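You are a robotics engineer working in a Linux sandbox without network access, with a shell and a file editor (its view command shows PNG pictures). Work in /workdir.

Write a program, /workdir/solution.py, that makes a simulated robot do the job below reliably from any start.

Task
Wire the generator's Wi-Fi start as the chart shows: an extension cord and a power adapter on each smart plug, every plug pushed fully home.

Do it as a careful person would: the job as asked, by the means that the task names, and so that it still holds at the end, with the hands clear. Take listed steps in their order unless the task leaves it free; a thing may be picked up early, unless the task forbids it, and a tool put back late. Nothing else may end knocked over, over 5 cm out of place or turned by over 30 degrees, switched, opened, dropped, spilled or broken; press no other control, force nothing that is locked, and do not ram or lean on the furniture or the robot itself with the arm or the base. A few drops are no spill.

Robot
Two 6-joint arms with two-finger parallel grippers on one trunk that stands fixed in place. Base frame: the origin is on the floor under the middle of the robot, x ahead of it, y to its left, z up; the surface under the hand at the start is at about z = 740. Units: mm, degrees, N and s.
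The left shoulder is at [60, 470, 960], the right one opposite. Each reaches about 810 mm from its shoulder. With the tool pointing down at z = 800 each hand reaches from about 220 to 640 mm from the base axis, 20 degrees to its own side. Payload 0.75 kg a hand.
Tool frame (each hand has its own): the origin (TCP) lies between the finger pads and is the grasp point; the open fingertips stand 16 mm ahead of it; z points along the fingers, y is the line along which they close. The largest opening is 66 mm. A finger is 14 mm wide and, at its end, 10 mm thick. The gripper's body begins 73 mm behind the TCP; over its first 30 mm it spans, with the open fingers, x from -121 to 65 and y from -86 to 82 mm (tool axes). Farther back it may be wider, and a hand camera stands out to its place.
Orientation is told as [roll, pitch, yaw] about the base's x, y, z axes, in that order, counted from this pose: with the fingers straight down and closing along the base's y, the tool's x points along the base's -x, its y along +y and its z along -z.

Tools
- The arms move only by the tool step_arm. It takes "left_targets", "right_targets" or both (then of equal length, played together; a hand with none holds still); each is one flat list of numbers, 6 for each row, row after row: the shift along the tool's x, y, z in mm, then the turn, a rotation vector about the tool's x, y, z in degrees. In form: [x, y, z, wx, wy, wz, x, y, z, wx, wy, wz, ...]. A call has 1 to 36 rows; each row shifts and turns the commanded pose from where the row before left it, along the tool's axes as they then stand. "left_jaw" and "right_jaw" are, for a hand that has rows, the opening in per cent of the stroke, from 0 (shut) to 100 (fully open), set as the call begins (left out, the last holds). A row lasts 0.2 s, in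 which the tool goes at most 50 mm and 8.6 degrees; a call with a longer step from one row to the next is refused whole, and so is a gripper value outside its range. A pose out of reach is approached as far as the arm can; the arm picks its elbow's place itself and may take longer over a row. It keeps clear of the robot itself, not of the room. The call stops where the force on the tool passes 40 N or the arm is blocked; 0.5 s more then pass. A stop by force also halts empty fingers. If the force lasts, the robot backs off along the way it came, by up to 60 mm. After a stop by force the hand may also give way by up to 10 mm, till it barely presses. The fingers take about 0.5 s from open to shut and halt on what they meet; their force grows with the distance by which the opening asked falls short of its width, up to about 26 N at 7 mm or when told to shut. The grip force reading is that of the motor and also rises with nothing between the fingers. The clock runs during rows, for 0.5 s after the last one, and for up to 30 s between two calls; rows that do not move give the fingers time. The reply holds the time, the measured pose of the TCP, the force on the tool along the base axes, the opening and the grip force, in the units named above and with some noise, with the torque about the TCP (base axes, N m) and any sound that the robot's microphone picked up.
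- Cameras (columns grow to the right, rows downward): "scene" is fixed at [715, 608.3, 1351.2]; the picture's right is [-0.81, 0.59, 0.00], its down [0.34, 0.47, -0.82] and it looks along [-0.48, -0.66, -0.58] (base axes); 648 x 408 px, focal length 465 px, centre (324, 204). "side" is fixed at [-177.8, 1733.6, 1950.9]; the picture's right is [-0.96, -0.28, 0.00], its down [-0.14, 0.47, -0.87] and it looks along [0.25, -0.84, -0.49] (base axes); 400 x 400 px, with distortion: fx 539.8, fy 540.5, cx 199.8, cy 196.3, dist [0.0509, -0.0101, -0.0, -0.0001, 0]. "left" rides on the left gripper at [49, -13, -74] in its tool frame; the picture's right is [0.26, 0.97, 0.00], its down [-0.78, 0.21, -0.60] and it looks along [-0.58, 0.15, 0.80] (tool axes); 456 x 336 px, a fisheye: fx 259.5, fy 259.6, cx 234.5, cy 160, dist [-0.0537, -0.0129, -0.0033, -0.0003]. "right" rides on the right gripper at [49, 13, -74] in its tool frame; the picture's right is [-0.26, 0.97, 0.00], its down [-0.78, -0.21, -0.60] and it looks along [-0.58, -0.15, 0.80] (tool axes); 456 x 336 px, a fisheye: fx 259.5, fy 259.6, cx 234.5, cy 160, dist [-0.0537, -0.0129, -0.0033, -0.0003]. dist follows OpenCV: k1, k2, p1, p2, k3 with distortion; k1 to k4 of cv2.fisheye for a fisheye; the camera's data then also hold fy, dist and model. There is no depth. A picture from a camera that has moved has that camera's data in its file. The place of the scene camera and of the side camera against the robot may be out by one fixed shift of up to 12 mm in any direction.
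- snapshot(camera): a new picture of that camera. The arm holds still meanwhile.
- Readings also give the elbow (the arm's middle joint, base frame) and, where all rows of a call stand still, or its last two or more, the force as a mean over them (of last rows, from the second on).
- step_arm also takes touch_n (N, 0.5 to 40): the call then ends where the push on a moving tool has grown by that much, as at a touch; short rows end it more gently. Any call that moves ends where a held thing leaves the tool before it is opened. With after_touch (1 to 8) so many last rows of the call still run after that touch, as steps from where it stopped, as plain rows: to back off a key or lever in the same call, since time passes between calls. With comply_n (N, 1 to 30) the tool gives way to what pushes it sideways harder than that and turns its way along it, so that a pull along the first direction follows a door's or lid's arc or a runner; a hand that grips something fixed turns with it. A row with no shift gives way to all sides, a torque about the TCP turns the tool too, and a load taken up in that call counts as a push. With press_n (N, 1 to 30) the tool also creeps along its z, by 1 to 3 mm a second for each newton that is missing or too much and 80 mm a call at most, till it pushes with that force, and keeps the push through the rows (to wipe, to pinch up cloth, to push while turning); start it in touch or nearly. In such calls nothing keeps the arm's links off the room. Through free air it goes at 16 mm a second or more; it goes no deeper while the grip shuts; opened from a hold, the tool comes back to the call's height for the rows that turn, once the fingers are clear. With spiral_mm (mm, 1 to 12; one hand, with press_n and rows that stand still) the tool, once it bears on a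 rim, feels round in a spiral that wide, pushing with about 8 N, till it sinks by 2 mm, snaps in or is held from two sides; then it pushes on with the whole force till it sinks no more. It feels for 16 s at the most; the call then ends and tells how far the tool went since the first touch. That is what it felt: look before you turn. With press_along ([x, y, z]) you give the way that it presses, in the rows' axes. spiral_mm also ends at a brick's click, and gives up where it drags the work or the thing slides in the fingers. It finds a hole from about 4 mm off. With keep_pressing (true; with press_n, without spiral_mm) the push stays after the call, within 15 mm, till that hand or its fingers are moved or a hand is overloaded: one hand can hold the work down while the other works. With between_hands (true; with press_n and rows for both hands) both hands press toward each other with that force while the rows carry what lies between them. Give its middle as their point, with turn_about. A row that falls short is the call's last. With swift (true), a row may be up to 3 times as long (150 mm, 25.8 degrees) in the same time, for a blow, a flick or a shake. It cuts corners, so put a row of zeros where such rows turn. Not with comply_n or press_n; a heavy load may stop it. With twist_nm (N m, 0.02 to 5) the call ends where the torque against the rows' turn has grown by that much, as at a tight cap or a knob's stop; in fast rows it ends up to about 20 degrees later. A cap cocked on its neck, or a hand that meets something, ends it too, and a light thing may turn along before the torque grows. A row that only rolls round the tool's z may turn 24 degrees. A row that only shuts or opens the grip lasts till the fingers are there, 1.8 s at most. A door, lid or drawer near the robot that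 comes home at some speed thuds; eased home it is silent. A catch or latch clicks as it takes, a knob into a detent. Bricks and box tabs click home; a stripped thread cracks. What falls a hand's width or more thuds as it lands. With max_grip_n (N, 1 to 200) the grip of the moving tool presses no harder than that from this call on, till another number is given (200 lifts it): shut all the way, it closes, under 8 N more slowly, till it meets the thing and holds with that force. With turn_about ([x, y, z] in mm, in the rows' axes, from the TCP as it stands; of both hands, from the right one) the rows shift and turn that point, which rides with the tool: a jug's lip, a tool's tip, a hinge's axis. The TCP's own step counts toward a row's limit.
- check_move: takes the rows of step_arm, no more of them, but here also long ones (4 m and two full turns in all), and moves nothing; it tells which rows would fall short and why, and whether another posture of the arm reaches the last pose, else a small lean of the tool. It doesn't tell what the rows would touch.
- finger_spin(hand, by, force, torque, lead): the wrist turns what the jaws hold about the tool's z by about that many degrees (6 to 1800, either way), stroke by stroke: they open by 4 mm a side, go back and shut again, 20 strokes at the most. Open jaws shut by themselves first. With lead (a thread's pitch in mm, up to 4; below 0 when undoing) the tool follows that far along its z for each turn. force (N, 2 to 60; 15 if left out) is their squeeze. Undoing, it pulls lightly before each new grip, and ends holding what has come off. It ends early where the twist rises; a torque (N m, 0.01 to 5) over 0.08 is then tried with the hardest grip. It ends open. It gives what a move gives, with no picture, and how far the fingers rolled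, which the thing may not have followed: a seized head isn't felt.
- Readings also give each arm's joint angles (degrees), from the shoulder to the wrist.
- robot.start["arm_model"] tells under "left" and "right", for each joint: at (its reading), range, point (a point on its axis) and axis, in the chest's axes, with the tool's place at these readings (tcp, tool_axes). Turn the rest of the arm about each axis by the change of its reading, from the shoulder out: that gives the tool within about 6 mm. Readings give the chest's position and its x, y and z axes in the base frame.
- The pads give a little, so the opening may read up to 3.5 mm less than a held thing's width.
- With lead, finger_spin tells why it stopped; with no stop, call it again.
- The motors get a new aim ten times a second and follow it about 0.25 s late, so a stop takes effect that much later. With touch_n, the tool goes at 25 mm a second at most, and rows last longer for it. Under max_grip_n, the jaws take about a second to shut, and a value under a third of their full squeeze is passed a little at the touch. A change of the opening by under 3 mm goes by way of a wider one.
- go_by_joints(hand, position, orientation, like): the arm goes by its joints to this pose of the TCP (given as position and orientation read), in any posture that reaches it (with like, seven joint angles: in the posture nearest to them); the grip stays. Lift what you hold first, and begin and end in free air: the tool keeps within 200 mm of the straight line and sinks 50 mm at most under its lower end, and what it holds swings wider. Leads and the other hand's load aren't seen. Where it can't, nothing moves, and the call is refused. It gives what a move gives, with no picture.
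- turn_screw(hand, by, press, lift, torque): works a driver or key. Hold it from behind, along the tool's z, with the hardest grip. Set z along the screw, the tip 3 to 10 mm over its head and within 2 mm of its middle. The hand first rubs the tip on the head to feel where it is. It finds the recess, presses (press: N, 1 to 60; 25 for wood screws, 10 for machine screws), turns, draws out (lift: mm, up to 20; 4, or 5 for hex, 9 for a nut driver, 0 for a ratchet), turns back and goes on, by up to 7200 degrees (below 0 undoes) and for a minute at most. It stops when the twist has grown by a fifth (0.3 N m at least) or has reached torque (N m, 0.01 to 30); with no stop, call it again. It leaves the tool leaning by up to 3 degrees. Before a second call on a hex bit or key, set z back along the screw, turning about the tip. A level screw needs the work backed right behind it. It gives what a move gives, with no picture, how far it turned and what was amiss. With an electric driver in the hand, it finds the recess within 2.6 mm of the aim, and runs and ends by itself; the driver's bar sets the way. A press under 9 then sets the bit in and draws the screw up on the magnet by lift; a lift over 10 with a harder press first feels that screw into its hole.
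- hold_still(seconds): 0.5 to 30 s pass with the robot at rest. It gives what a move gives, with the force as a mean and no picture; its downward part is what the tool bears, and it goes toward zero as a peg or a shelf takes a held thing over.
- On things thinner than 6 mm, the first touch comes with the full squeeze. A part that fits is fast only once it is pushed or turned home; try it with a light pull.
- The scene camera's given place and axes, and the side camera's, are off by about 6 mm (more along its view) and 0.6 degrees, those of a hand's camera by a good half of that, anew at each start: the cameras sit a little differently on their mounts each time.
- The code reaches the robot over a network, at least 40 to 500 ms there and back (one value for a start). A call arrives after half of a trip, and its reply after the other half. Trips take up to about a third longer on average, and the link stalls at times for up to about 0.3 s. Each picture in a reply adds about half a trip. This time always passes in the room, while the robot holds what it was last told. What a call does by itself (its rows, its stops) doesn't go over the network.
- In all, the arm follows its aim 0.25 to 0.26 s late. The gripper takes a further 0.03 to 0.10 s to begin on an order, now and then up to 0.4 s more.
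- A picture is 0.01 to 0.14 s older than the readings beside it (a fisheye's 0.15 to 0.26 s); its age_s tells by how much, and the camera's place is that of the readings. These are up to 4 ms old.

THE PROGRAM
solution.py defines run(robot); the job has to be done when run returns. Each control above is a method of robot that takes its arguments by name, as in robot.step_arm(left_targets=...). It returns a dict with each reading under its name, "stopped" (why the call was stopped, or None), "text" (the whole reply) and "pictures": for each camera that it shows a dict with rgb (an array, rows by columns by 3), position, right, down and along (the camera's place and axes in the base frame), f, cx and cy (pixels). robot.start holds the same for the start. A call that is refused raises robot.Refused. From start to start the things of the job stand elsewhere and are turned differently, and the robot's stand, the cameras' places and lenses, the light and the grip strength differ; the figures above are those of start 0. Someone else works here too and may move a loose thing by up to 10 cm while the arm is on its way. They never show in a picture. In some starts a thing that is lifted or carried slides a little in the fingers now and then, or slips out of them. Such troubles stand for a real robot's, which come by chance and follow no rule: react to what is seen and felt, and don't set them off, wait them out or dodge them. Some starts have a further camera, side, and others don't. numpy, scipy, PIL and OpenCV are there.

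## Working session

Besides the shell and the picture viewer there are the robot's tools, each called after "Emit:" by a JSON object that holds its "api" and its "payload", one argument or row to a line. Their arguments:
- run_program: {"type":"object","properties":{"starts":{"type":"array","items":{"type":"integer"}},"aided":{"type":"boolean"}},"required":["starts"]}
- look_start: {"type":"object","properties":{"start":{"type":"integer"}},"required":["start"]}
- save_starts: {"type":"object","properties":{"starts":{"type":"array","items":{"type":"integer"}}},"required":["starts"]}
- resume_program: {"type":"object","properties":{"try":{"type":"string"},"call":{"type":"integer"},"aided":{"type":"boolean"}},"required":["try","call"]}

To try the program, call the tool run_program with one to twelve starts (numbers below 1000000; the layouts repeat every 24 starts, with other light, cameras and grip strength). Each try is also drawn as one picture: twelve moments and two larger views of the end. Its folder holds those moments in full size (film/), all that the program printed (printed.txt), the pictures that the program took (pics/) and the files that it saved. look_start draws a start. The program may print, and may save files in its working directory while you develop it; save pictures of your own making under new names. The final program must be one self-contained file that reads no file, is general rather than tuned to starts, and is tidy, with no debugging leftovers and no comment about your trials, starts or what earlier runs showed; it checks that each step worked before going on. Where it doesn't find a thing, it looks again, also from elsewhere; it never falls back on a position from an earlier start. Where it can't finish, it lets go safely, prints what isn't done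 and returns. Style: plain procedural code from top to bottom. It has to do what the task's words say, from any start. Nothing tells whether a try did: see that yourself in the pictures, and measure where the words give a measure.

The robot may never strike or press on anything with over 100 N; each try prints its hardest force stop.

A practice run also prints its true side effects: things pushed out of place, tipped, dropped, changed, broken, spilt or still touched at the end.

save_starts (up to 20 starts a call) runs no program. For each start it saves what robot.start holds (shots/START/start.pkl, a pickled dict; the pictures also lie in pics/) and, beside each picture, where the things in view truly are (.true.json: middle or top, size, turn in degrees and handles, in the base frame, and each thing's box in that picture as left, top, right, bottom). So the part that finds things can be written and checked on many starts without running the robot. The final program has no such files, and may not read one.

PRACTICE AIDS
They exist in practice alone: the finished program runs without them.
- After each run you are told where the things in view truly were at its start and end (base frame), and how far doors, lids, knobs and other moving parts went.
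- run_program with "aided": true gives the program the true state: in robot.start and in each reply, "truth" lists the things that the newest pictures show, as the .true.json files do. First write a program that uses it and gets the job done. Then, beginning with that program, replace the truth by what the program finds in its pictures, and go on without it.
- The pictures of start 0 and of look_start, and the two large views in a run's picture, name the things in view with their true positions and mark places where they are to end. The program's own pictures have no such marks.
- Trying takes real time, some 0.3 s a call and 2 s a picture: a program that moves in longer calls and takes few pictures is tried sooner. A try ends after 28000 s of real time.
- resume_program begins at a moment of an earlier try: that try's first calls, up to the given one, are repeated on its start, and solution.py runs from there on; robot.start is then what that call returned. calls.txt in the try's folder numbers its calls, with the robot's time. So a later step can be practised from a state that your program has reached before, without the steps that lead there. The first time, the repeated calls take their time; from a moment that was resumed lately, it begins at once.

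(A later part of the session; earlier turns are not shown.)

```bash
cd /workdir && wc -l src/*.py && cat mk.sh ed.py && cat src/i_insert.py
```

```text
    65 src/a_geom.py
   141 src/b_shapes.py
   235 src/c_vision.py
   130 src/d_detect.py
   223 src/e_arms.py
   249 src/f_room.py
   259 src/g_look.py
   453 src/h_handle.py
   294 src/i_insert.py
    57 src/j_run.py
  2106 total
#!/bin/bash
# no arguments: the final program; else the sources with the given development files
cd /workdir; cat src/*.py "$@" > solution.py; python3 -m py_compile solution.py
def edit(name,*pairs):
    p='/workdir/'+name if '.' in name else __import__('glob').glob(f'/workdir/src/{name}_*.py')[0]; s=open(p).read()
    for a,b in zip(pairs[::2],pairs[1::2]):
        assert s.count(a)==1,(p,s.count(a),a); s=s.replace(a,b)
    open(p,'w').write(s)


# ---------------------------------------------------------------- plugging in
# A seat is the held thing's pose in its host's axes once it is home. The host is a box, or is held by the other hand.
# The link is the host's pose as the cameras measured it, in the axes of the hand that holds it or else of the base.

def holders(host):
    return [hand for hand in SIDE if ARMS[hand]['holds'] == host]


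def anchor(host):
    return next((tool_now(hand) for hand in holders(host)), np.eye(4))


def prong_length(hand):
    return max(solid[:, 0].max() for solid, _ in SHAPES[kind_of(ARMS[hand]['holds'])]['solids'])


def prong_tips(hand, home):
    """How deep the prongs are in, and how far off the middle."""
    return carry(inverse(home) @ held_pose(hand), (prong_length(hand), 0, 0))


def backed_off(hand, home, gap):
    """The tool's pose with the held thing this far short of home."""
    return home @ pose((-gap, 0, 0)) @ inverse(ARMS[hand]['grasp'])


def measure(hand, host, link, unsure=False):
    """Looks at the held thing and its host together; renews the grasps and returns the link."""
    hands = [hand] + holders(host)
    views = [look(looker) for looker in hands]
    shapes = [held_shape(hand, host), shape_of(host)]
    if host in FIXTURES:
        bare = max(carry(inverse(link), held_pose(hand)[:3, 3])[2], .5)
        shapes[0]['solids'] = [(np.minimum(solid, (bare, 99, 99)), mix) for solid, mix in shapes[0]['solids']]
    priors = ([inverse(held_pose(hand)) @ anchor(host) @ link]
              + [inverse(ARMS[looker]['mount']) @ ARMS[looker]['grasp'] for looker in hands])
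    shifts = [(0, 0, 0), *(4 * np.eye(3)), *(-4 * np.eye(3))]
    starts = [pose(shift) @ priors[0] for shift in (shifts if unsure else shifts[:1])]
    if unsure and host in FIXTURES:
        found = refine(views[0], shapes[1], link, 28, (4, 4, 4, 2, 2, 2), covering=covers(shapes[0], priors[1]))
        starts = [inverse(priors[1]) @ found['T']]
    slips = [firmness((1, 1, 1, 2, 2, 2))] * 2
    if host in FIXTURES:
        slips = [firmness((.3, .3, .3, .3, 2, .3), inverse(ARMS[hand]['grasp']) @ PIVOT)]
    stiffness = block_diag(firmness((4, 3, 3, 1.5, 1.5, 1.5)), *slips)
    poses, matches = max((fit_pair(views, shapes, [start] + priors[1:], priors, stiffness) for start in starts),
                         key=lambda result: sum(result[1][1::2]))
    for looker, T in zip(hands, poses[1:]):
        ARMS[looker]['grasp'] = ARMS[looker]['mount'] @ T
    link = inverse(anchor(host)) @ held_pose(hand) @ poses[0]
    astray = any(length(link[:3, 3] - ARMS[holder]['grasp'][:3, 3]) > 10 for holder in holders(host))
    if astray or min(matches[::2]) < .3 or max(matches[1::2]) < (.35 if unsure else .25):
        raise Trouble(f'the {ARMS[hand]["holds"]} is not seen at the {host}')
    return link


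def bearing(hand, joints, change, home, force):
    """The aim at which the joints, turning on by a change, push along the prongs with a force."""
    return aim_for(hand, joints, np.clip(change / .03, -1, 1)) + give(hand, home[:3, 3], force * home[:3, 0])


def line_up(hand, host, seat, link):
    """Brings the prongs just before their holes; over a box a little beyond, since they skid back as they touch."""
    aside = np.array((0, 1.1 * (host in FIXTURES)))
    for attempt in range(8):
        home = anchor(host) @ link @ seat @ pose((0, *aside))
        run_up(hand, backed_off(hand, home, prong_length(hand) + (1.8 if attempt else 3.5)), home[:3, 0], attempt)
        link = measure(hand, host, link)
        home = anchor(host) @ link @ seat
        if length(prong_tips(hand, home)[1:] - aside) < 1 and length(angles(inverse(home) @ held_pose(hand))) < 3:
            break
    return link


def slide(hand, home, spot):
    """Slides the prongs over the face under a light push, past a spot and back to it, and there pushes harder."""
    toward = spot - prong_tips(hand, home)[1:]
    shifts = [(1, *(toward + 2.7 * toward / length(toward))), (1, *toward), (2, *toward)]
    path = [joints_now(hand)]
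    for shift in shifts:
        path.append(solve_near(hand, pose(home[:3, :3] @ shift) @ tool_now(hand), path[-1]))
    drive({hand: [bearing(hand, q, q - before, home, force)
                  for before, q, force in zip(path, path[1:], (4, 4, 10)) for _ in range(2)]}, pace=3)


def enter(hand, host, seat, link):
    """Slips the prongs into their holes with little force, feeling to and fro if they miss.
    Returns the link if they are in."""
    link = line_up(hand, host, seat, link)
    home = anchor(host) @ link @ seat
    aims = onward(hand, pose(home[:3, 0] * (2 - prong_tips(hand, home)[0])) @ tool_now(hand))
    drive({hand: aims + [aims[-1] + give(hand, home[:3, 3], 5 * home[:3, 0])]}, pace=1.5)
    for spot in ((0, .6), (.3, .8), (.3, 3.5), (.3, -2), (1.3, 3), (-1, -1.5), (-1.3, 2), (1.3, -1), None):
        link = measure(hand, host, link)
        home = anchor(host) @ link @ seat
        if prong_tips(hand, home)[0] > 2.3:
            return link
        if spot:
            slide(hand, home, spot)
    return None


def push(hand, host, seat, link, most):
    """Pushes along the prongs, harder step by step, until they snap home."""
    braced = {holder: joints_now(holder) for holder in holders(host)}
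    for force in (6, *range(12, most + 1, 3)):
        home = anchor(host) @ link @ seat
        gap = prong_length(hand) - prong_tips(hand, home)[0]
        if 'snap' in HEARD or gap < -4 or max(length(force_now(either)) for either in SIDE) > 33:
            break
        q, beyond = (solve(hand, backed_off(hand, home, gap - way)) for way in (1, 2))
        aims = {holder: [bearing(holder, joints, 0, home, -force)] for holder, joints in braced.items()}
        drive({**aims, hand: [bearing(hand, q, beyond - q, home, force)]}, pace=2.5)


def push_home(hand, host, seat, link):
    """Pushes until the held thing is heard or seen to be home, easing off and lining it up anew in between.
    Tells whether it is in at all."""
    name = ARMS[hand]['holds']
    LOOSE.add(name)
    gaps = []
    for most in (30, 42, 48, 48):
        attempt_to(push, hand, host, seat, link, most)
        attempt_to(relax, [hand] + holders(host))
        if 'snap' not in HEARD:
            with suppress(Trouble):
                link = measure(hand, host, link)
                gaps.append(prong_length(hand) - prong_tips(hand, anchor(host) @ link @ seat)[0])
        if 'snap' in HEARD or len(gaps) > 2 and max(gaps[-2:]) < 1.3:
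            LOOSE.discard(name)
            break
        if gaps and gaps[-1] > prong_length(hand) - 3:
            return False
    return True


def insert(hand, host, seat):
    """From just before its host, puts the held thing in. If it does not go in, draws it back and begins anew."""
    for _ in range(3):
        for holder in [hand] + holders(host):
            check_grasp(holder, host)
        link = next((ARMS[holder]['grasp'] for holder in holders(host)), PLACES[host])
        near = backed_off(hand, anchor(host) @ link @ seat, prong_length(hand) + 9)
        go_straight(hand, near)
        if length(tool_now(hand)[:3, 3] - near[:3, 3]) > 22:
            raise Trouble(f'something is in the way at the {host}')
        HEARD.discard('snap')
        with suppress(Trouble):
            link = enter(hand, host, seat, measure(hand, host, link, True))
            if link is not None and push_home(hand, host, seat, link):
                return
        go_straight(hand, pose(-22 * held_pose(hand)[:3, 0]) @ tool_now(hand), pace=6)
    raise Trouble(f'the {ARMS[hand]["holds"]} does not enter the {host}')


def box_seat(hand, box, label):
    """Of the ways in which the held thing fits a box's socket, the one that the hand takes most freely."""
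    room, points = obstacles(), hand_points(round(opening_now(hand)) + 12)
    rolls = range(0, 360, 15 if box == 'relay' else 180)
    seats = [pose((0, SOCKET_GAP * (1 if label == 'STOP' else -1), 0), turn((0, 0, roll)) @ turn((0, 90, 0)))
             for roll in rolls]

    def freedom(seat):
        poses = [backed_off(hand, PLACES[box] @ seat, gap) for gap in (9, 45)]
        return ease(hand, poses, points, room) + min(slack(solve(hand, T)) for T in poses) / 100

    seat = max(seats, key=freedom)
    if freedom(seat) < 0:
        raise Trouble(f'the hand cannot reach {label} on the {box}')
    return seat


def leave_in_box(hand, box, seat):
    arm = ARMS[hand]
    SEATS[arm['holds']] = box, seat
    RELEASES[arm['holds']] = tool_now(hand), {key: arm[key] for key in ('holds', 'grasp', 'hold')}
    note_place(box, PLACES[box])
    let_go(hand)


def uncover(hand, name):
    """A cord that is in the outlet may have dragged its smart plug up to this plug or across its cord.
    Lays that smart plug farther back."""
    for smart in [host for socket, (host, _) in SEATS.items()
                  if 'socket' in socket and twin(socket) in SEATS]:
        find(hand, smart)
        find(hand, name)
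        x, y, _ = PLACES[name][:3, 3]
        if PLACES[smart][0, 3] < x + 65 and y < PLACES['outlet'][1, 3]:
            fetch(SIDE, smart, lambda T: T[0, 3] > min(x + 90, 520) and abs(heading(T) - 90) < 35, 8, hand)


def plug_into_box(name, box, label):
    hand = FIXTURES[box]
    park(OTHER[hand])
    if name in CORD_PLUGS and not attempt_to(uncover, hand, name):
        recover()
    pick(hand, name)
    seat = box_seat(hand, box, label)
    travel(hand, backed_off(hand, PLACES[box] @ seat, 40), pace=25)
    insert(hand, box, seat)
    leave_in_box(hand, box, seat)


def check_plug(name):
    """Takes hold of a plug in a box again, and pushes it home if it has come up. If it is gone, so is its seat."""
    (box, seat), (T, holding) = SEATS[name], RELEASES[name]
    hand = FIXTURES[box]
    park(OTHER[hand])
    travel(hand, T @ pose((0, 0, -45)), **jaw(hand, holding['hold'].width + 16))
    go_straight(hand, T, pace=8)
    grip(hand, 0)
    del SEATS[name]
    if opening_now(hand) < holding['hold'].width * .6:
        raise Trouble(f'the {name} has come out of the {box}')
    ARMS[hand].update(holding)
    HEARD.discard('snap')
    link, depth = held_pose(hand) @ inverse(seat), 0
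    with suppress(Trouble):
        check_grasp(hand, box)
        link = measure(hand, box, PLACES[box], True)
        depth = prong_tips(hand, link @ seat)[0]
    if name in LOOSE or depth < prong_length(hand) - 1:
        push_home(hand, box, seat, link)
    if name in LOOSE:
        raise Trouble(f'the {name} does not go home')
    leave_in_box(hand, box, seat)


def meeting(host, seat):
    """The seat, or its upside down twin, and the tools' poses for joining what the hands hold.
    They meet low and close to where the host lay, so that a cord keeps its shape. A socket that has to be
    rolled is rolled down toward its cord's other strand; the other way, that strand would flip across."""
    def tools(place, roll, seat):
        T = place @ pose(rotation=(roll, 0, 0))
        return {'left': T @ inverse(ARMS['left']['grasp'] @ seat), 'right': T @ inverse(ARMS['right']['grasp'])}

    def awkward(choice):
        poses = tools(np.eye(4), *choice)
        return max(T[2, 2] for T in poses.values()) + .2 * side * poses['left'][2, 1]

    side = sum(np.sign(carry(inverse(tool_now('left')), PLACES[plug][:3, 3])[1]) for plug in loose_twins(host))
    roll, seat = min(product(range(0, 360, 45), (seat, seat @ pose(rotation=(180, 0, 0)))), key=awkward)
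    room, points = obstacles(), {hand: laden_points(hand) for hand in SIDE}
    near = PLACES[host] @ seat @ pose((-35, 0, 0))
    shifts = range(-180, 181, 30)
    places = sorted(product(shifts, shifts, (0, 20, 40, 70, 100), range(54, 127, 12)),
                    key=lambda place: length((place[0], place[1], 2 * place[2], 2.5 * (place[3] - heading(near)))))
    for least in (.7, .1):
        for x, y, z, yaw in places:
            poses = tools(pose((near[0, 3] + x, near[1, 3] + y, BENCH + 50 + z), (0, 0, yaw)), roll, seat)
            away = pose(turn((0, 0, yaw)) @ (-40, 0, 0)) @ poses['right']
            if (tethered(ARMS['right']['holds'], poses['right'] @ ARMS['right']['grasp'])
                    and all(twist(hand, T) < CORDED_TWIST for hand, T in poses.items())
                    and ease('right', [poses['right'], away], points['right'], room, 10) > least
                    and ease('left', [poses['left']], points['left'], room, 10) > least):
                return seat, poses['left'], away
    raise Trouble('the hands have no room to meet')


def stand_by(other):
    """Lifts the right hand just clear of where the left has to go. Farther back it would run over its lead."""
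    x, y, _ = tool_now('right')[:3, 3]
    edge = carry(other, hand_points(STROKE))[:, 1].min()
    travel('right', leaning((np.clip(x, 330, 500), min(y, edge - 90), BENCH + 80), 90, 35), pace=25)


def join(host, facing, name, seat):
    """Plugs a thing, with the right hand, into a host in the left, and lays both down by the smart plug.
    If it is not seen where a cord's plug has got to meanwhile, the place is chosen from how the cord lay before."""
    park('right')
    grasp = within_reach('left', host, facing)
    park('left')
    pick('right', name)
    stand_by(grasp_pose(host, PLACES[host], grasp))
    pick('left', host, facing)
    seat, left, right = meeting(host, seat)
    travel('left', left, pace=25)
    relax(['left'])
    travel('right', right, pace=25)
    insert('right', host, seat)
    if family(host) == 'smart plug':
        keeper, SEATS[name] = 'left', (host, seat)
    else:
        keeper, SEATS[host] = 'right', (name, inverse(seat))
    let_go(OTHER[keeper])
    place = held_pose(keeper)
    if keeper == 'right' and not glance('left', twin(host), PLACES[twin(host)][:3, 3], distance=230):
        place = PLACES[host] @ seat
    park(OTHER[keeper])
    note_place(ARMS[keeper]['holds'], place)
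    lay_down(keeper)
```

```bash
cd /workdir && cat src/h_handle.py
```

```text
# ---------------------------------------------------------------- picking up and putting down

# The fingers lean toward the thing's x axis turned by facing and swing; the pads meet it at point, where it is
# width across; the fingertips stay above the bench by clear; the wrist is wound up by no more than twist.
Grasp = namedtuple('Grasp', 'point width facing swing tilt clear cost twist', defaults=[360])
PIVOT = pose((0, 0, 8))  # where the pads pinch, in the tool's axes
CORDED_TWIST = 50  # a wrist wound farther would have to swing a cord the long way round
CORD_END = (25.8, 20.5)  # the opening of fingers that are shut across its width and across its height
PADS = {'cord': ((-14, 0), 26.6, 2.), 'barrel': ((-12, 0), 12.6, 1.5),
        'smart plug': ((-18.5, 5.1), 61.7, 3.), 'adapter': ((-18, 0), 55.4, 3.)}


def working_grasps(name, facing=0):
    """The grasps that leave a thing's mating face free and in the camera's sight."""
    point, width, clear = PADS[family(name)]
    swings = {'barrel': (0, 5, -5, 10, -10, 20, -20), 'cord': (0, 4, -4, 9, -9, 15, -15)}.get(family(name), (0,))
    corded = any(family(other) != 'smart plug' for other, _ in members(name))
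    most = CORDED_TWIST if corded else 360
    costs = (0, .3, .05, .3, .75) if name in CORD_PLUGS or 'barrel' in name else (0, .15, .15, .4, .45)
    return [Grasp(point, width, facing, swing, tilt, clear, abs(swing) * width / 300 + cost, most)
            for tilt, cost in zip((35, 32, 39, 43, 29.5), costs) for swing in swings]


def next_grasps(name):
    """The hand and the plainest grasp for a loose thing's next joint, if it has one to make."""
    joined = [family(other) for other, _ in members(name)]
    if joined[0] == 'smart plug':
        takers = [('left', 180)] if 'adapter' not in joined else [('right', 0)] if 'cord' not in joined else []
    else:
        takers = [('left' if joined[0] == 'cord' else 'right', 0)]
    return [(hand, working_grasps(name, facing)[0]) for hand, facing in takers]


def carrying_grasps(name, by_cord=False):
    """The grasps that serve just to move a thing: also above a cord that lies beside it, by its tail, its prongs
    or the socket on them, or across its faces. Or else those by its cord."""
    point, width, clear = PADS[family(name)]
    holds = {'cord': [(point, width, 0, 3, 0), (point, width, 0, 9, .15), ((-40, 0), 17, 0, 3, .3)]
             + [((-6, y), width, 0, 6, .4) for y in (-3, 3)],
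             'barrel': [(point, width, 0, clear, 0)],
             'smart plug': [(point, width, 0, 9, 0), ((-18.5, 22), 37.1, 90, 9, .1), ((-18.5, -19), 37.1, 90, 9, .2)],
             'adapter': [(point, width, 0, 9, 0)] + [((-18, y), 35.9, 90, 9, .2) for y in (-20, 20)]}[family(name)]
    if by_cord:
        holds = [((x, 0), 8, 0, 1.5, -x / 150) for x in (-70, -95, -120, -145) if family(name) == 'cord']
    grasps = [Grasp(point, width, facing + flip, swing, tilt, clear, cost + abs(tilt) / 150 + abs(swing) / 40)
              for point, width, facing, clear, cost in holds if not facing or len(members(name)) == 1
              for flip in (0, 180) for swing in ((0, 12, -12) if width < 40 else (0,))
              for tilt in (0, 12, -12, 24, -24, 35, -35, -43, -50)]
    if not by_cord and cord_ends(name) and 'socket' not in name:
        holds = [((13, 0), 14, 3, .7)] if name in CORD_PLUGS else [((17, 0), 26.6, 9, .7), ((40, 0), 17, 7, 1.1)]
        grasps += [Grasp(point, width, facing, 0, tilt, clear, cost) for point, width, clear, cost in holds
                   for facing, tilt in ((180, 24), (180, 35), (0, -24), (0, -35), (0, -43))]
    return [grasp for grasp in grasps if in_sight(name, grasp)]


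def in_sight(name, grasp):
    """Whether the camera sees the thing well from just above a grasp."""
    camera = hovering(grasp_pose(name, np.eye(4), grasp), 25) @ MOUNTS['left']
    _, down, along = middle(SHAPES[kind_of(name)], inverse(camera))
    return abs(down) < .6 * along


def grasp_opening(grasp):
    spare = 20 if grasp.facing % 180 or grasp.point[0] < -50 else 11
    return min(round(grasp.width + spare + abs(grasp.swing) / 4), STROKE)


def grasp_pose(name, T, grasp):
    """The tool's pose for a grasp on a thing that lies at T."""
    up = T[:3, 2] * np.sign(T[2, 2]) if family(name) in ('smart plug', 'adapter') else np.array((0, 0, 1.))
    side = np.cross(up, T[:3, 0]) / length(np.cross(up, T[:3, 0]))
    frame = pose(carry(T, (*grasp.point, 0)), np.c_[T[:3, 0], side, np.cross(T[:3, 0], side)])
    tilt = np.radians(grasp.tilt)
    reach = (SHAPES[kind_of(name)]['rest'] - grasp.clear - 7 * abs(np.sin(tilt))) / np.cos(tilt)
    return frame @ leaning((0, 0, 0), grasp.facing + grasp.swing, grasp.tilt) @ pose((0, 0, reach - 16))


def downward(T):
    """The way to come down to a grasp so that the camera keeps the thing in sight."""
    way = T[:3, :3] @ (-.574, 0, .819) - (0, 0, 1)
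    return way / length(way)


def hovering(T, height):
    return pose(height * downward(T) / downward(T)[2]) @ T


def grasp_ease(hand, name, T, grasp, room):
    goal = grasp_pose(name, T, grasp)
    if twist(hand, goal) > grasp.twist:
        return -1
    return ease(hand, [goal, hovering(goal, 25), hovering(goal, 50)], hand_points(grasp_opening(grasp)), room, floor=-6)


def best_grasps(hands, name, grasps, room, least):
    """The hands and grasps that can take a thing where it lies with the least ease given, the best first."""
    rated = [(grasp.cost - freedom + FUMBLES.count((hand, name, grasp.point, grasp.facing)), hand, grasp)
             for hand in hands for grasp in grasps
             for freedom in [grasp_ease(hand, name, PLACES[name], grasp, room)] if freedom > least]
    return [(hand, grasp) for _, hand, grasp in sorted(rated)]


def places_near(name, T, turns):
    """Flat poses for a thing round about a pose, each with how far off it is, the nearest first."""
    shifts = np.arange(-200, 201, 20)
    shape = SHAPES[kind_of(name)]
    centre = middle(shape, np.eye(4)) * (1, 1, 0)
    x, y, _ = carry(T, centre)
    for way, dx, dy, yaw in sorted((np.hypot(dx, dy) + abs(yaw), dx, dy, yaw)
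                                   for dx, dy, yaw in product(shifts, shifts, turns)):
        place = pose((x + dx, y + dy, BENCH + shape['rest']), (0, 0, heading(T) + yaw)) @ pose(-centre)
        if EDGES['near'] < x + dx < 580 and -420 < y + dy < 330 and tethered(name, place):
            yield way, place


def settled(name, T, grasp):
    """Where a thing comes to rest that is moved to T. A cord springs its end round toward the line from its bend."""
    if family(name) != 'cord':
        return T
    was = heading(PLACES[name])
    aside = (turn((0, 0, -was)) @ (T[:3, 3] - PLACES[name][:3, 3]))[1]
    spring = wrap(was + np.degrees(np.arctan(aside / BEND)) - heading(T)) * (.55 if grasp.point[0] > -20 else .9)
    return T @ pose((-40, 0, 0), (0, 0, spring)) @ pose((40, 0, 0))


def graspable(hand, name, grasps, without=()):
    """A test of places, from 0 to 1: could the hand take the thing there, even if its cord springs it round a bit?"""
    room = obstacles([name, *without])
    springs = (0, 12, -12) if family(name) in ('cord', 'barrel') else (0,)

    def able(T, yaw, least):
        return any(grasp_ease(hand, name, T @ pose(rotation=(0, 0, yaw)), grasp, room) > least for grasp in grasps)

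    return lambda T: able(T, 0, .5) and np.mean([able(T, yaw, .1) for yaw in springs])


def out_of_the_way(name, other, grasp):
    """A test of places: would the thing there leave room for a grasp on another?"""
    solids = np.array([walls(carry(T, solid)) for member, T in members(name)
                       for solid in [bounds(kind_of(member))] + [brick(*TRAIL)] * (family(member) == 'cord')])
    points = hand_points(grasp_opening(grasp))
    return lambda T: outside(carry(inverse(T) @ grasp_pose(other, towed(other, name, T), grasp), points), solids) > 8


def towing(name, plug):
    """A test of places for a smart plug on a cord: could the cord's plug then be taken?"""
    hand, grasp = next_grasps(plug)[0]
    aside, within = out_of_the_way(name, plug, grasp), graspable(hand, plug, [grasp], [name])
    return lambda T: aside(T) and within(towed(plug, name, T))


def repeats(name, T):
    return sum(other == name and length(point - T[:3, 3]) < 45 for other, point in LAID)


def loose_others(name):
    """The other things that are not plugged in, the nearest first."""
    return sorted((other for other in PLACES if ' ' in other and other != name and other not in SEATS),
                  key=lambda other: length(PLACES[other][:3, 3] - PLACES[name][:3, 3]))


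def free_place(hand, name, grasp, suits):
    """The nearest place that passes a test, where a hand can lay a thing clear of others.
    Places are shunned that spoil a grasp to come or a cord's shape, or from which it had to be moved again."""
    room, body = obstacles([name]), load_points(name)
    tows = {plug: towing(name, plug) for plug in loose_twins(name) if family(name) == 'smart plug'}
    wishes = [out_of_the_way(name, other, later) for other in loose_others(name) for taker, later in next_grasps(other)
              if other not in tows and grasp_ease(taker, other, PLACES[other], later, obstacles([name, other])) > .15]
    start = twist(hand, tool_now(hand) if ARMS[hand]['holds'] else grasp_pose(name, PLACES[name], grasp))
    turns = (0, 15, -15, 30, -30, 60, -60) + ((45, -45) if cord_ends(name) else (90, -90, 135, -135, 180))
    hanging = max(overhang(name, PLACES[name]) + 10, 40)
    best, least = None, np.inf
    for way, T in places_near(name, PLACES[name], turns):
        if way > least:
            break
        rest = settled(name, T, grasp)
        placed = np.vstack([carry(T, body), carry(rest, body)])
        gap = clearance(placed, room)
        cost = way + 4 * max(30 - gap, 0) + 100 * repeats(name, T) + dragging(name, T) + 300 * crosses(name, rest)
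        if (gap > 8 and cost < least and placed[:, 0].min() > EDGES['near'] + 7 and overhang(name, rest) < hanging
                and suits(rest) and grasp_ease(hand, name, T, grasp, room) > .15
                and abs(twist(hand, grasp_pose(name, T, grasp)) - start) < 200):
            cost += (200 * (1 - suits(rest)) + 120 * sum(1 - test(rest) for test in tows.values())
                     + 70 * sum(not wish(rest) for wish in wishes))
            if cost < least:
                best, least = T, cost
    return best


def sight(hand, name, radius, least):
    """Looks at a thing from close by and notes where it lies."""
    view, shape = look(hand), shape_of(name)
    round_shape = family(name) in ('cord', 'barrel')
    turns = [(roll, 0, yaw) for yaw in ((-8, 0, 8) if radius > 10 else (0,))
             for roll in ((0, 90) if family(name) == 'cord' and radius > 10 else (0,))]
    found = refine(view, shape, PLACES[name], radius, (6, 6, 4, 10, 5, 6) if round_shape else (6, 6, 3, 2, 3, 6), turns)
    if found['match'] < (least if colour_share(view, shape, found['T']) > .5 else .75):
        raise Trouble(f'the {name} is not where it was')
    note_place(name, grounded(shape, found))


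def fall_short(hand, goal):
    """How far a hand has stopped from its goal. If it has met something on the way down, it stops pressing on it."""
    short = tool_now(hand)[:3, 3] - goal[:3, 3]
    if short[2] > 2.5:
        relax([hand])
    return short


def take(hand, name, grasp, working):
    """Comes down on a thing, guided by the camera, shuts the fingers and lifts it."""
    def goal():
        return grasp_pose(name, PLACES[name], grasp)

    height = 2 * SHAPES[kind_of(name)]['rest'] - grasp.clear + 4
    room_to_err = np.clip((grasp_opening(grasp) - grasp.width) / 6, .8, 2)
    travel(hand, hovering(goal(), height + 30), **jaw(hand, grasp_opening(grasp)))
    sight(hand, name, 30, .47 if working else .4)
    for attempt in range(8):
        run_up(hand, hovering(goal(), height), downward(goal()), attempt)
        sight(hand, name, 6, .47 if working else .4)
        miss = offset(inverse(hovering(goal(), height)) @ tool_now(hand))
        if abs(miss[1]) < room_to_err and length(miss[:3]) < 3 and length(miss[3:]) < 3:
            break
    else:
        raise Trouble(f'the hand does not settle over the {name}')
    for _ in range(2):
        drive({hand: onward(hand, goal())}, pace=8)
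        if tool_now(hand)[2, 3] < goal()[2, 3] + 2.5 or force_now(hand)[2] > 7:
            break
    short = fall_short(hand, goal())
    tips = carry(tool_now(hand), [(0, side * (opening_now(hand) / 2 + 2), 18) for side in (1, -1)])
    if length(short) < 13:
        grip(hand, 0)
    over, under = (10, grasp.width / 2) if not working else (10, 8.5) if family(name) == 'cord' else (3.5, 4)
    blocked = length(short) >= 13 or opening_now(hand) > grasp.width + over
    if blocked or short[2] > 4.5:
        SNAGS.extend(tips)
    if blocked:
        raise Trouble(f'something is in the way at the {name}')
    grasp = grasp._replace(swing=0, clear=grasp.clear + max(short[2] - 1, 0))
    flat = pose((0, 0, 0), (0 if PLACES[name][2, 2] > 0 or family(name) != 'smart plug' else 180, 0, 0))
    inside = inverse(grasp_pose(name, flat, grasp)) @ flat
    if opening_now(hand) < grasp.width - under:
        raise Trouble(f'the fingers did not shut squarely on the {name}')
    ARMS[hand].update(holds=name, grasp=inside, hold=grasp)
    for end, _ in cord_ends(name):
        CORDS.pop(end.split()[0], None)
    go_straight(hand, hovering(tool_now(hand), 30))


def held_pose(hand):
    return tool_now(hand) @ ARMS[hand]['grasp']


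def held_shape(hand, host=None):
    """The shape of what a hand holds. Over a box its prongs look dark instead of bright."""
    shape = shape_of(ARMS[hand]['holds'])
    return {**shape, 'solids': [(solid, 'black' if mix == 'white' and host in FIXTURES else mix)
                                for solid, mix in shape['solids']]}


def likely_rolls(hand):
    """The turns about its own axis that would make a held cord's end as wide as the fingers stand apart."""
    grasp, rolls = ARMS[hand]['grasp'], np.arange(-90, 90, 10)
    widths = abs(np.c_[np.cos(np.radians(rolls)), np.sin(np.radians(rolls))]) @ CORD_END
    misses = abs(widths - opening_now(hand)) + 2 * (rolls % 90 > 0)
    now = np.degrees(np.arctan2(grasp[1, 2], grasp[1, 1]))
    return (now - rolls[misses < misses.min() + 1.2] + 90) % 180 - 90


def check_grasp(hand, host=None):
    """Measures how the thing sits in the fingers, where it may have slid, pivoted or rolled, and that it sits well.
    At the host it has been measured before, and is taken to have shifted only if that fits better."""
    arm, view, shape = ARMS[hand], look(hand), held_shape(hand, host)
    corded = family(arm['holds']) == 'cord'
    pivots, rolls = (range(-12, 13, 3), likely_rolls(hand)) if corded else ([0], [0])
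    guesses = [tool_now(hand) @ PIVOT @ pose(rotation=(0, angle, 0)) @ inverse(PIVOT) @ arm['grasp']
               @ pose(rotation=(roll, 0, 0)) for angle in pivots for roll in rolls]
    found = max((refine(view, shape, T, 16, (4, 4, 4, 2, 2, 2)) for T in guesses), key=lambda found: found['match'])
    if host and min(map(abs, rolls)) < 7:
        steady = refine(view, shape, held_pose(hand), 0, (2, 2, 1, 1, 1, 1))
        found = steady if steady['match'] > found['match'] - (.025 if corded else .08) else found
    if found['match'] < (.3 if host else .5):
        raise Trouble(f'the {arm["holds"]} is not seen in the fingers')
    arm['grasp'] = arm['mount'] @ found['T']
    usual = (*arm['hold'].point, 4 * (family(arm['holds']) == 'barrel'))
    along, *across = (inverse(arm['grasp']) @ PIVOT)[:3, 3] - usual
    lean = np.degrees(np.arcsin(abs(arm['grasp'][2, 0])))
    if abs(along) > 7 or length(across) > 6 or not (22 < lean < 62 if host in FIXTURES else 25 < lean < 52):
        raise Trouble(f'the {arm["holds"]} has shifted in the fingers')
    if opening_now(hand) > np.ptp(carry(arm['grasp'], bounds(kind_of(arm['holds'])))[:, 1]) + 3:
        raise Trouble(f'something is caught beside the {arm["holds"]}')


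def let_go(hand):
    """Opens the fingers and draws the hand back."""
    arm = ARMS[hand]
    if arm['holds'] and arm['holds'] not in SEATS:
        note_place(arm['holds'], held_pose(hand))
    arm['holds'] = None
    grip(hand, opening_now(hand) + 12)
    T = tool_now(hand)
    go_straight(hand, raised(T @ pose((0, 0, -25)), 25))


def put_down(hand, T):
    arm = ARMS[hand]
    goal = grasp_pose(arm['holds'], T, arm['hold'])
    travel(hand, hovering(goal, 25), pace=25)
    go_straight(hand, goal, pace=8)
    fall_short(hand, goal)
    PLACES.update({end: towed(end, arm['holds'], T) for end in loose_twins(arm['holds'])})
    let_go(hand)


def lay_down(hand):
    """Puts what the hand holds on a free place near where it was last noted;
    a smart plug where it can be taken for its next joint."""
    name, grasp = ARMS[hand]['holds'], ARMS[hand]['hold']
    tests = [graspable(taker, name, [later]) for taker, later in next_grasps(name) if family(name) == 'smart plug']
    for suits in tests + [lambda T: True]:
        place = free_place(hand, name, grasp, suits)
        if place is not None:
            return put_down(hand, place)
    raise Trouble(f'there is no room for the {name}')


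def fetch(movers, name, suits, shrink, seen_by=None, by_cord=False):
    """Moves a thing, with one of the given hands, to a place that passes a test; tells whether there was a way.
    If a closer look shows that the thing lies otherwise than thought, it is left for a new plan."""
    grasps = carrying_grasps(name, by_cord)
    for mover, grasp in best_grasps(movers, name, grasps, obstacles([name], shrink=shrink), 0)[:12:2]:
        place = free_place(mover, name, grasp, lambda T: not crosses(name, T) and suits(T))
        if place is not None:
            park(OTHER[mover])
            if mover != seen_by:
                seek(mover, name)
            if grasp_ease(mover, name, PLACES[name], grasp, obstacles([name], shrink=10)) > -.2:
                FUMBLES.append((mover, name, grasp.point, grasp.facing))
                take(mover, name, grasp, False)
                put_down(mover, place)
                FUMBLES.pop()
                LAID.append((name, place[:3, 3]))
            if mover != seen_by:
                park(mover)
            return True
    return False


def tow(name, shrink):
    """Moves the smart plug on a cord so that the cord's plug comes within reach; tells whether it could."""
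    return any(fetch(SIDE, host, towing(host, name), shrink) for host in loose_others(name)
               if family(host) == 'smart plug' and name in loose_twins(host))


def hand_over(hand, name):
    """If this hand cannot even lift a thing, has the other lay it where it can."""
    grasps = carrying_grasps(name)
    plain = [grasp for grasp in grasps if grasp.tilt in (0, 35) and grasp.cost < .25]
    return (not best_grasps([hand], name, grasps, obstacles([name], shrink=8), 0)
            and fetch([OTHER[hand]], name, graspable(hand, name, plain), 8))


def make_way(hands, name, grasps, shrink):
    """Moves aside a loose neighbour that keeps the hands from these grasps on a thing; tells whether it could."""
    for other in [other for other in loose_others(name)[:3] if shrink or name not in loose_twins(other)]:
        for _, grasp in best_grasps(hands, name, grasps, obstacles([name, other]), .15)[:1]:
            aside = out_of_the_way(other, name, grasp)
            if not aside(PLACES[other]) and fetch(SIDE, other, aside, shrink):
                return True
    return False


def bring_closer(hand, name, facing):
    """Moves a thing at least part of the way to where a hand works best; tells whether it could."""
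    def awkward(T):
        return length(T[:2, 3] - (410, 90 * SIDE[hand])) + 2 * abs(wrap(heading(T) + facing + 100 * SIDE[hand]))

    return fetch(SIDE, name, lambda T: awkward(T) < awkward(PLACES[name]) - 70, 8, hand)


def make_room(name):
    """Moves a near neighbour well away from a thing; tells whether it could."""
    def away(T):
        return length(T[:3, 3] - PLACES[name][:3, 3])

    return any(fetch(SIDE, other, lambda T: away(T) > max(away(PLACES[other]) + 70, 200), 8)
               for other in loose_others(name)[:3] if away(PLACES[other]) < 220)


def unbury(name):
    """Moves a smart plug well aside, since it may lie on a thing that is not to be seen."""
    smart = min((other for other in loose_others(name) if family(other) == 'smart plug'),
                key=lambda other: length(PLACES[other][:3, 3] - PLACES[name][:3, 3]) + 90 * TRIED.count((name, other)))
    TRIED.append((name, smart))
    LAID.append((smart, PLACES[smart][:3, 3]))
    return any(fetch(SIDE, smart, lambda T: abs(T[axis, 3] - PLACES[smart][axis, 3]) > 75, 8) for axis in (0, 1))


def seek(hand, name):
    """Finds a thing, if need be under a smart plug."""
    if not attempt_to(find, hand, name):
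        if family(name) == 'smart plug' or any(arm['holds'] for arm in ARMS.values()) or not unbury(name):
            raise Trouble(f'the {name} is lost')
        find(hand, name)


def rearrange(hand, name, facing):
    """Moves a thing or a neighbour so that a hand may get at it; tells whether it could.
    The safest ways come first, but fall back each time they have been tried."""
    working, carrying = working_grasps(name, facing), carrying_grasps(name)
    within = graspable(hand, name, working[:1])
    ways = [(fetch, SIDE, name, within, 0, hand), (make_way, [hand], name, working, 0),
            (fetch, SIDE, name, within, 8, hand), (tow, name, 0), (tow, name, 8),
            (make_way, SIDE, name, carrying, 8), (hand_over, hand, name),
            (fetch, SIDE, name, within, 0, hand, True), (bring_closer, hand, name, facing), (make_room, name)]
    for number in sorted(range(len(ways)), key=lambda number: number + 1.6 * TRIED.count((name, number))):
        TRIED.append((name, number))
        if ways[number][0](*ways[number][1:]):
            return True
        TRIED.pop()
    return False


def within_reach(hand, name, facing=0):
    """Finds a thing and rearranges until a working grasp is possible, if need be a tight one; returns that grasp.
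    From a place where it has failed twice, the thing is moved in any case."""
    grasps = working_grasps(name, facing)
    busy = [other for other in SIDE if ARMS[other]['holds']]
    for moves in range(7):
        seek(hand, name)
        choices = best_grasps([hand], name, grasps, obstacles([name], busy), 0 if moves or busy else .15)
        if not choices and family(name) == 'cord':
            choices = best_grasps([hand], name, grasps, obstacles([name], busy, 6), .15)
        hopeful = choices and (moves or repeats(name, PLACES[name]) < 2)
        if hopeful or busy or moves == 6 or not rearrange(hand, name, facing):
            break
    choices = choices or best_grasps([hand], name, grasps, obstacles([name], busy, 8), 0)
    if not choices:
        raise Trouble(f'the {name} is out of reach')
    return choices[0][1]


def pick(hand, name, facing=0):
    """Takes a thing for a joint."""
    grasp = within_reach(hand, name, facing)
    LAID.append((name, PLACES[name][:3, 3]))
    take(hand, name, grasp, True)
    check_grasp(hand)
    LAID.pop()
```

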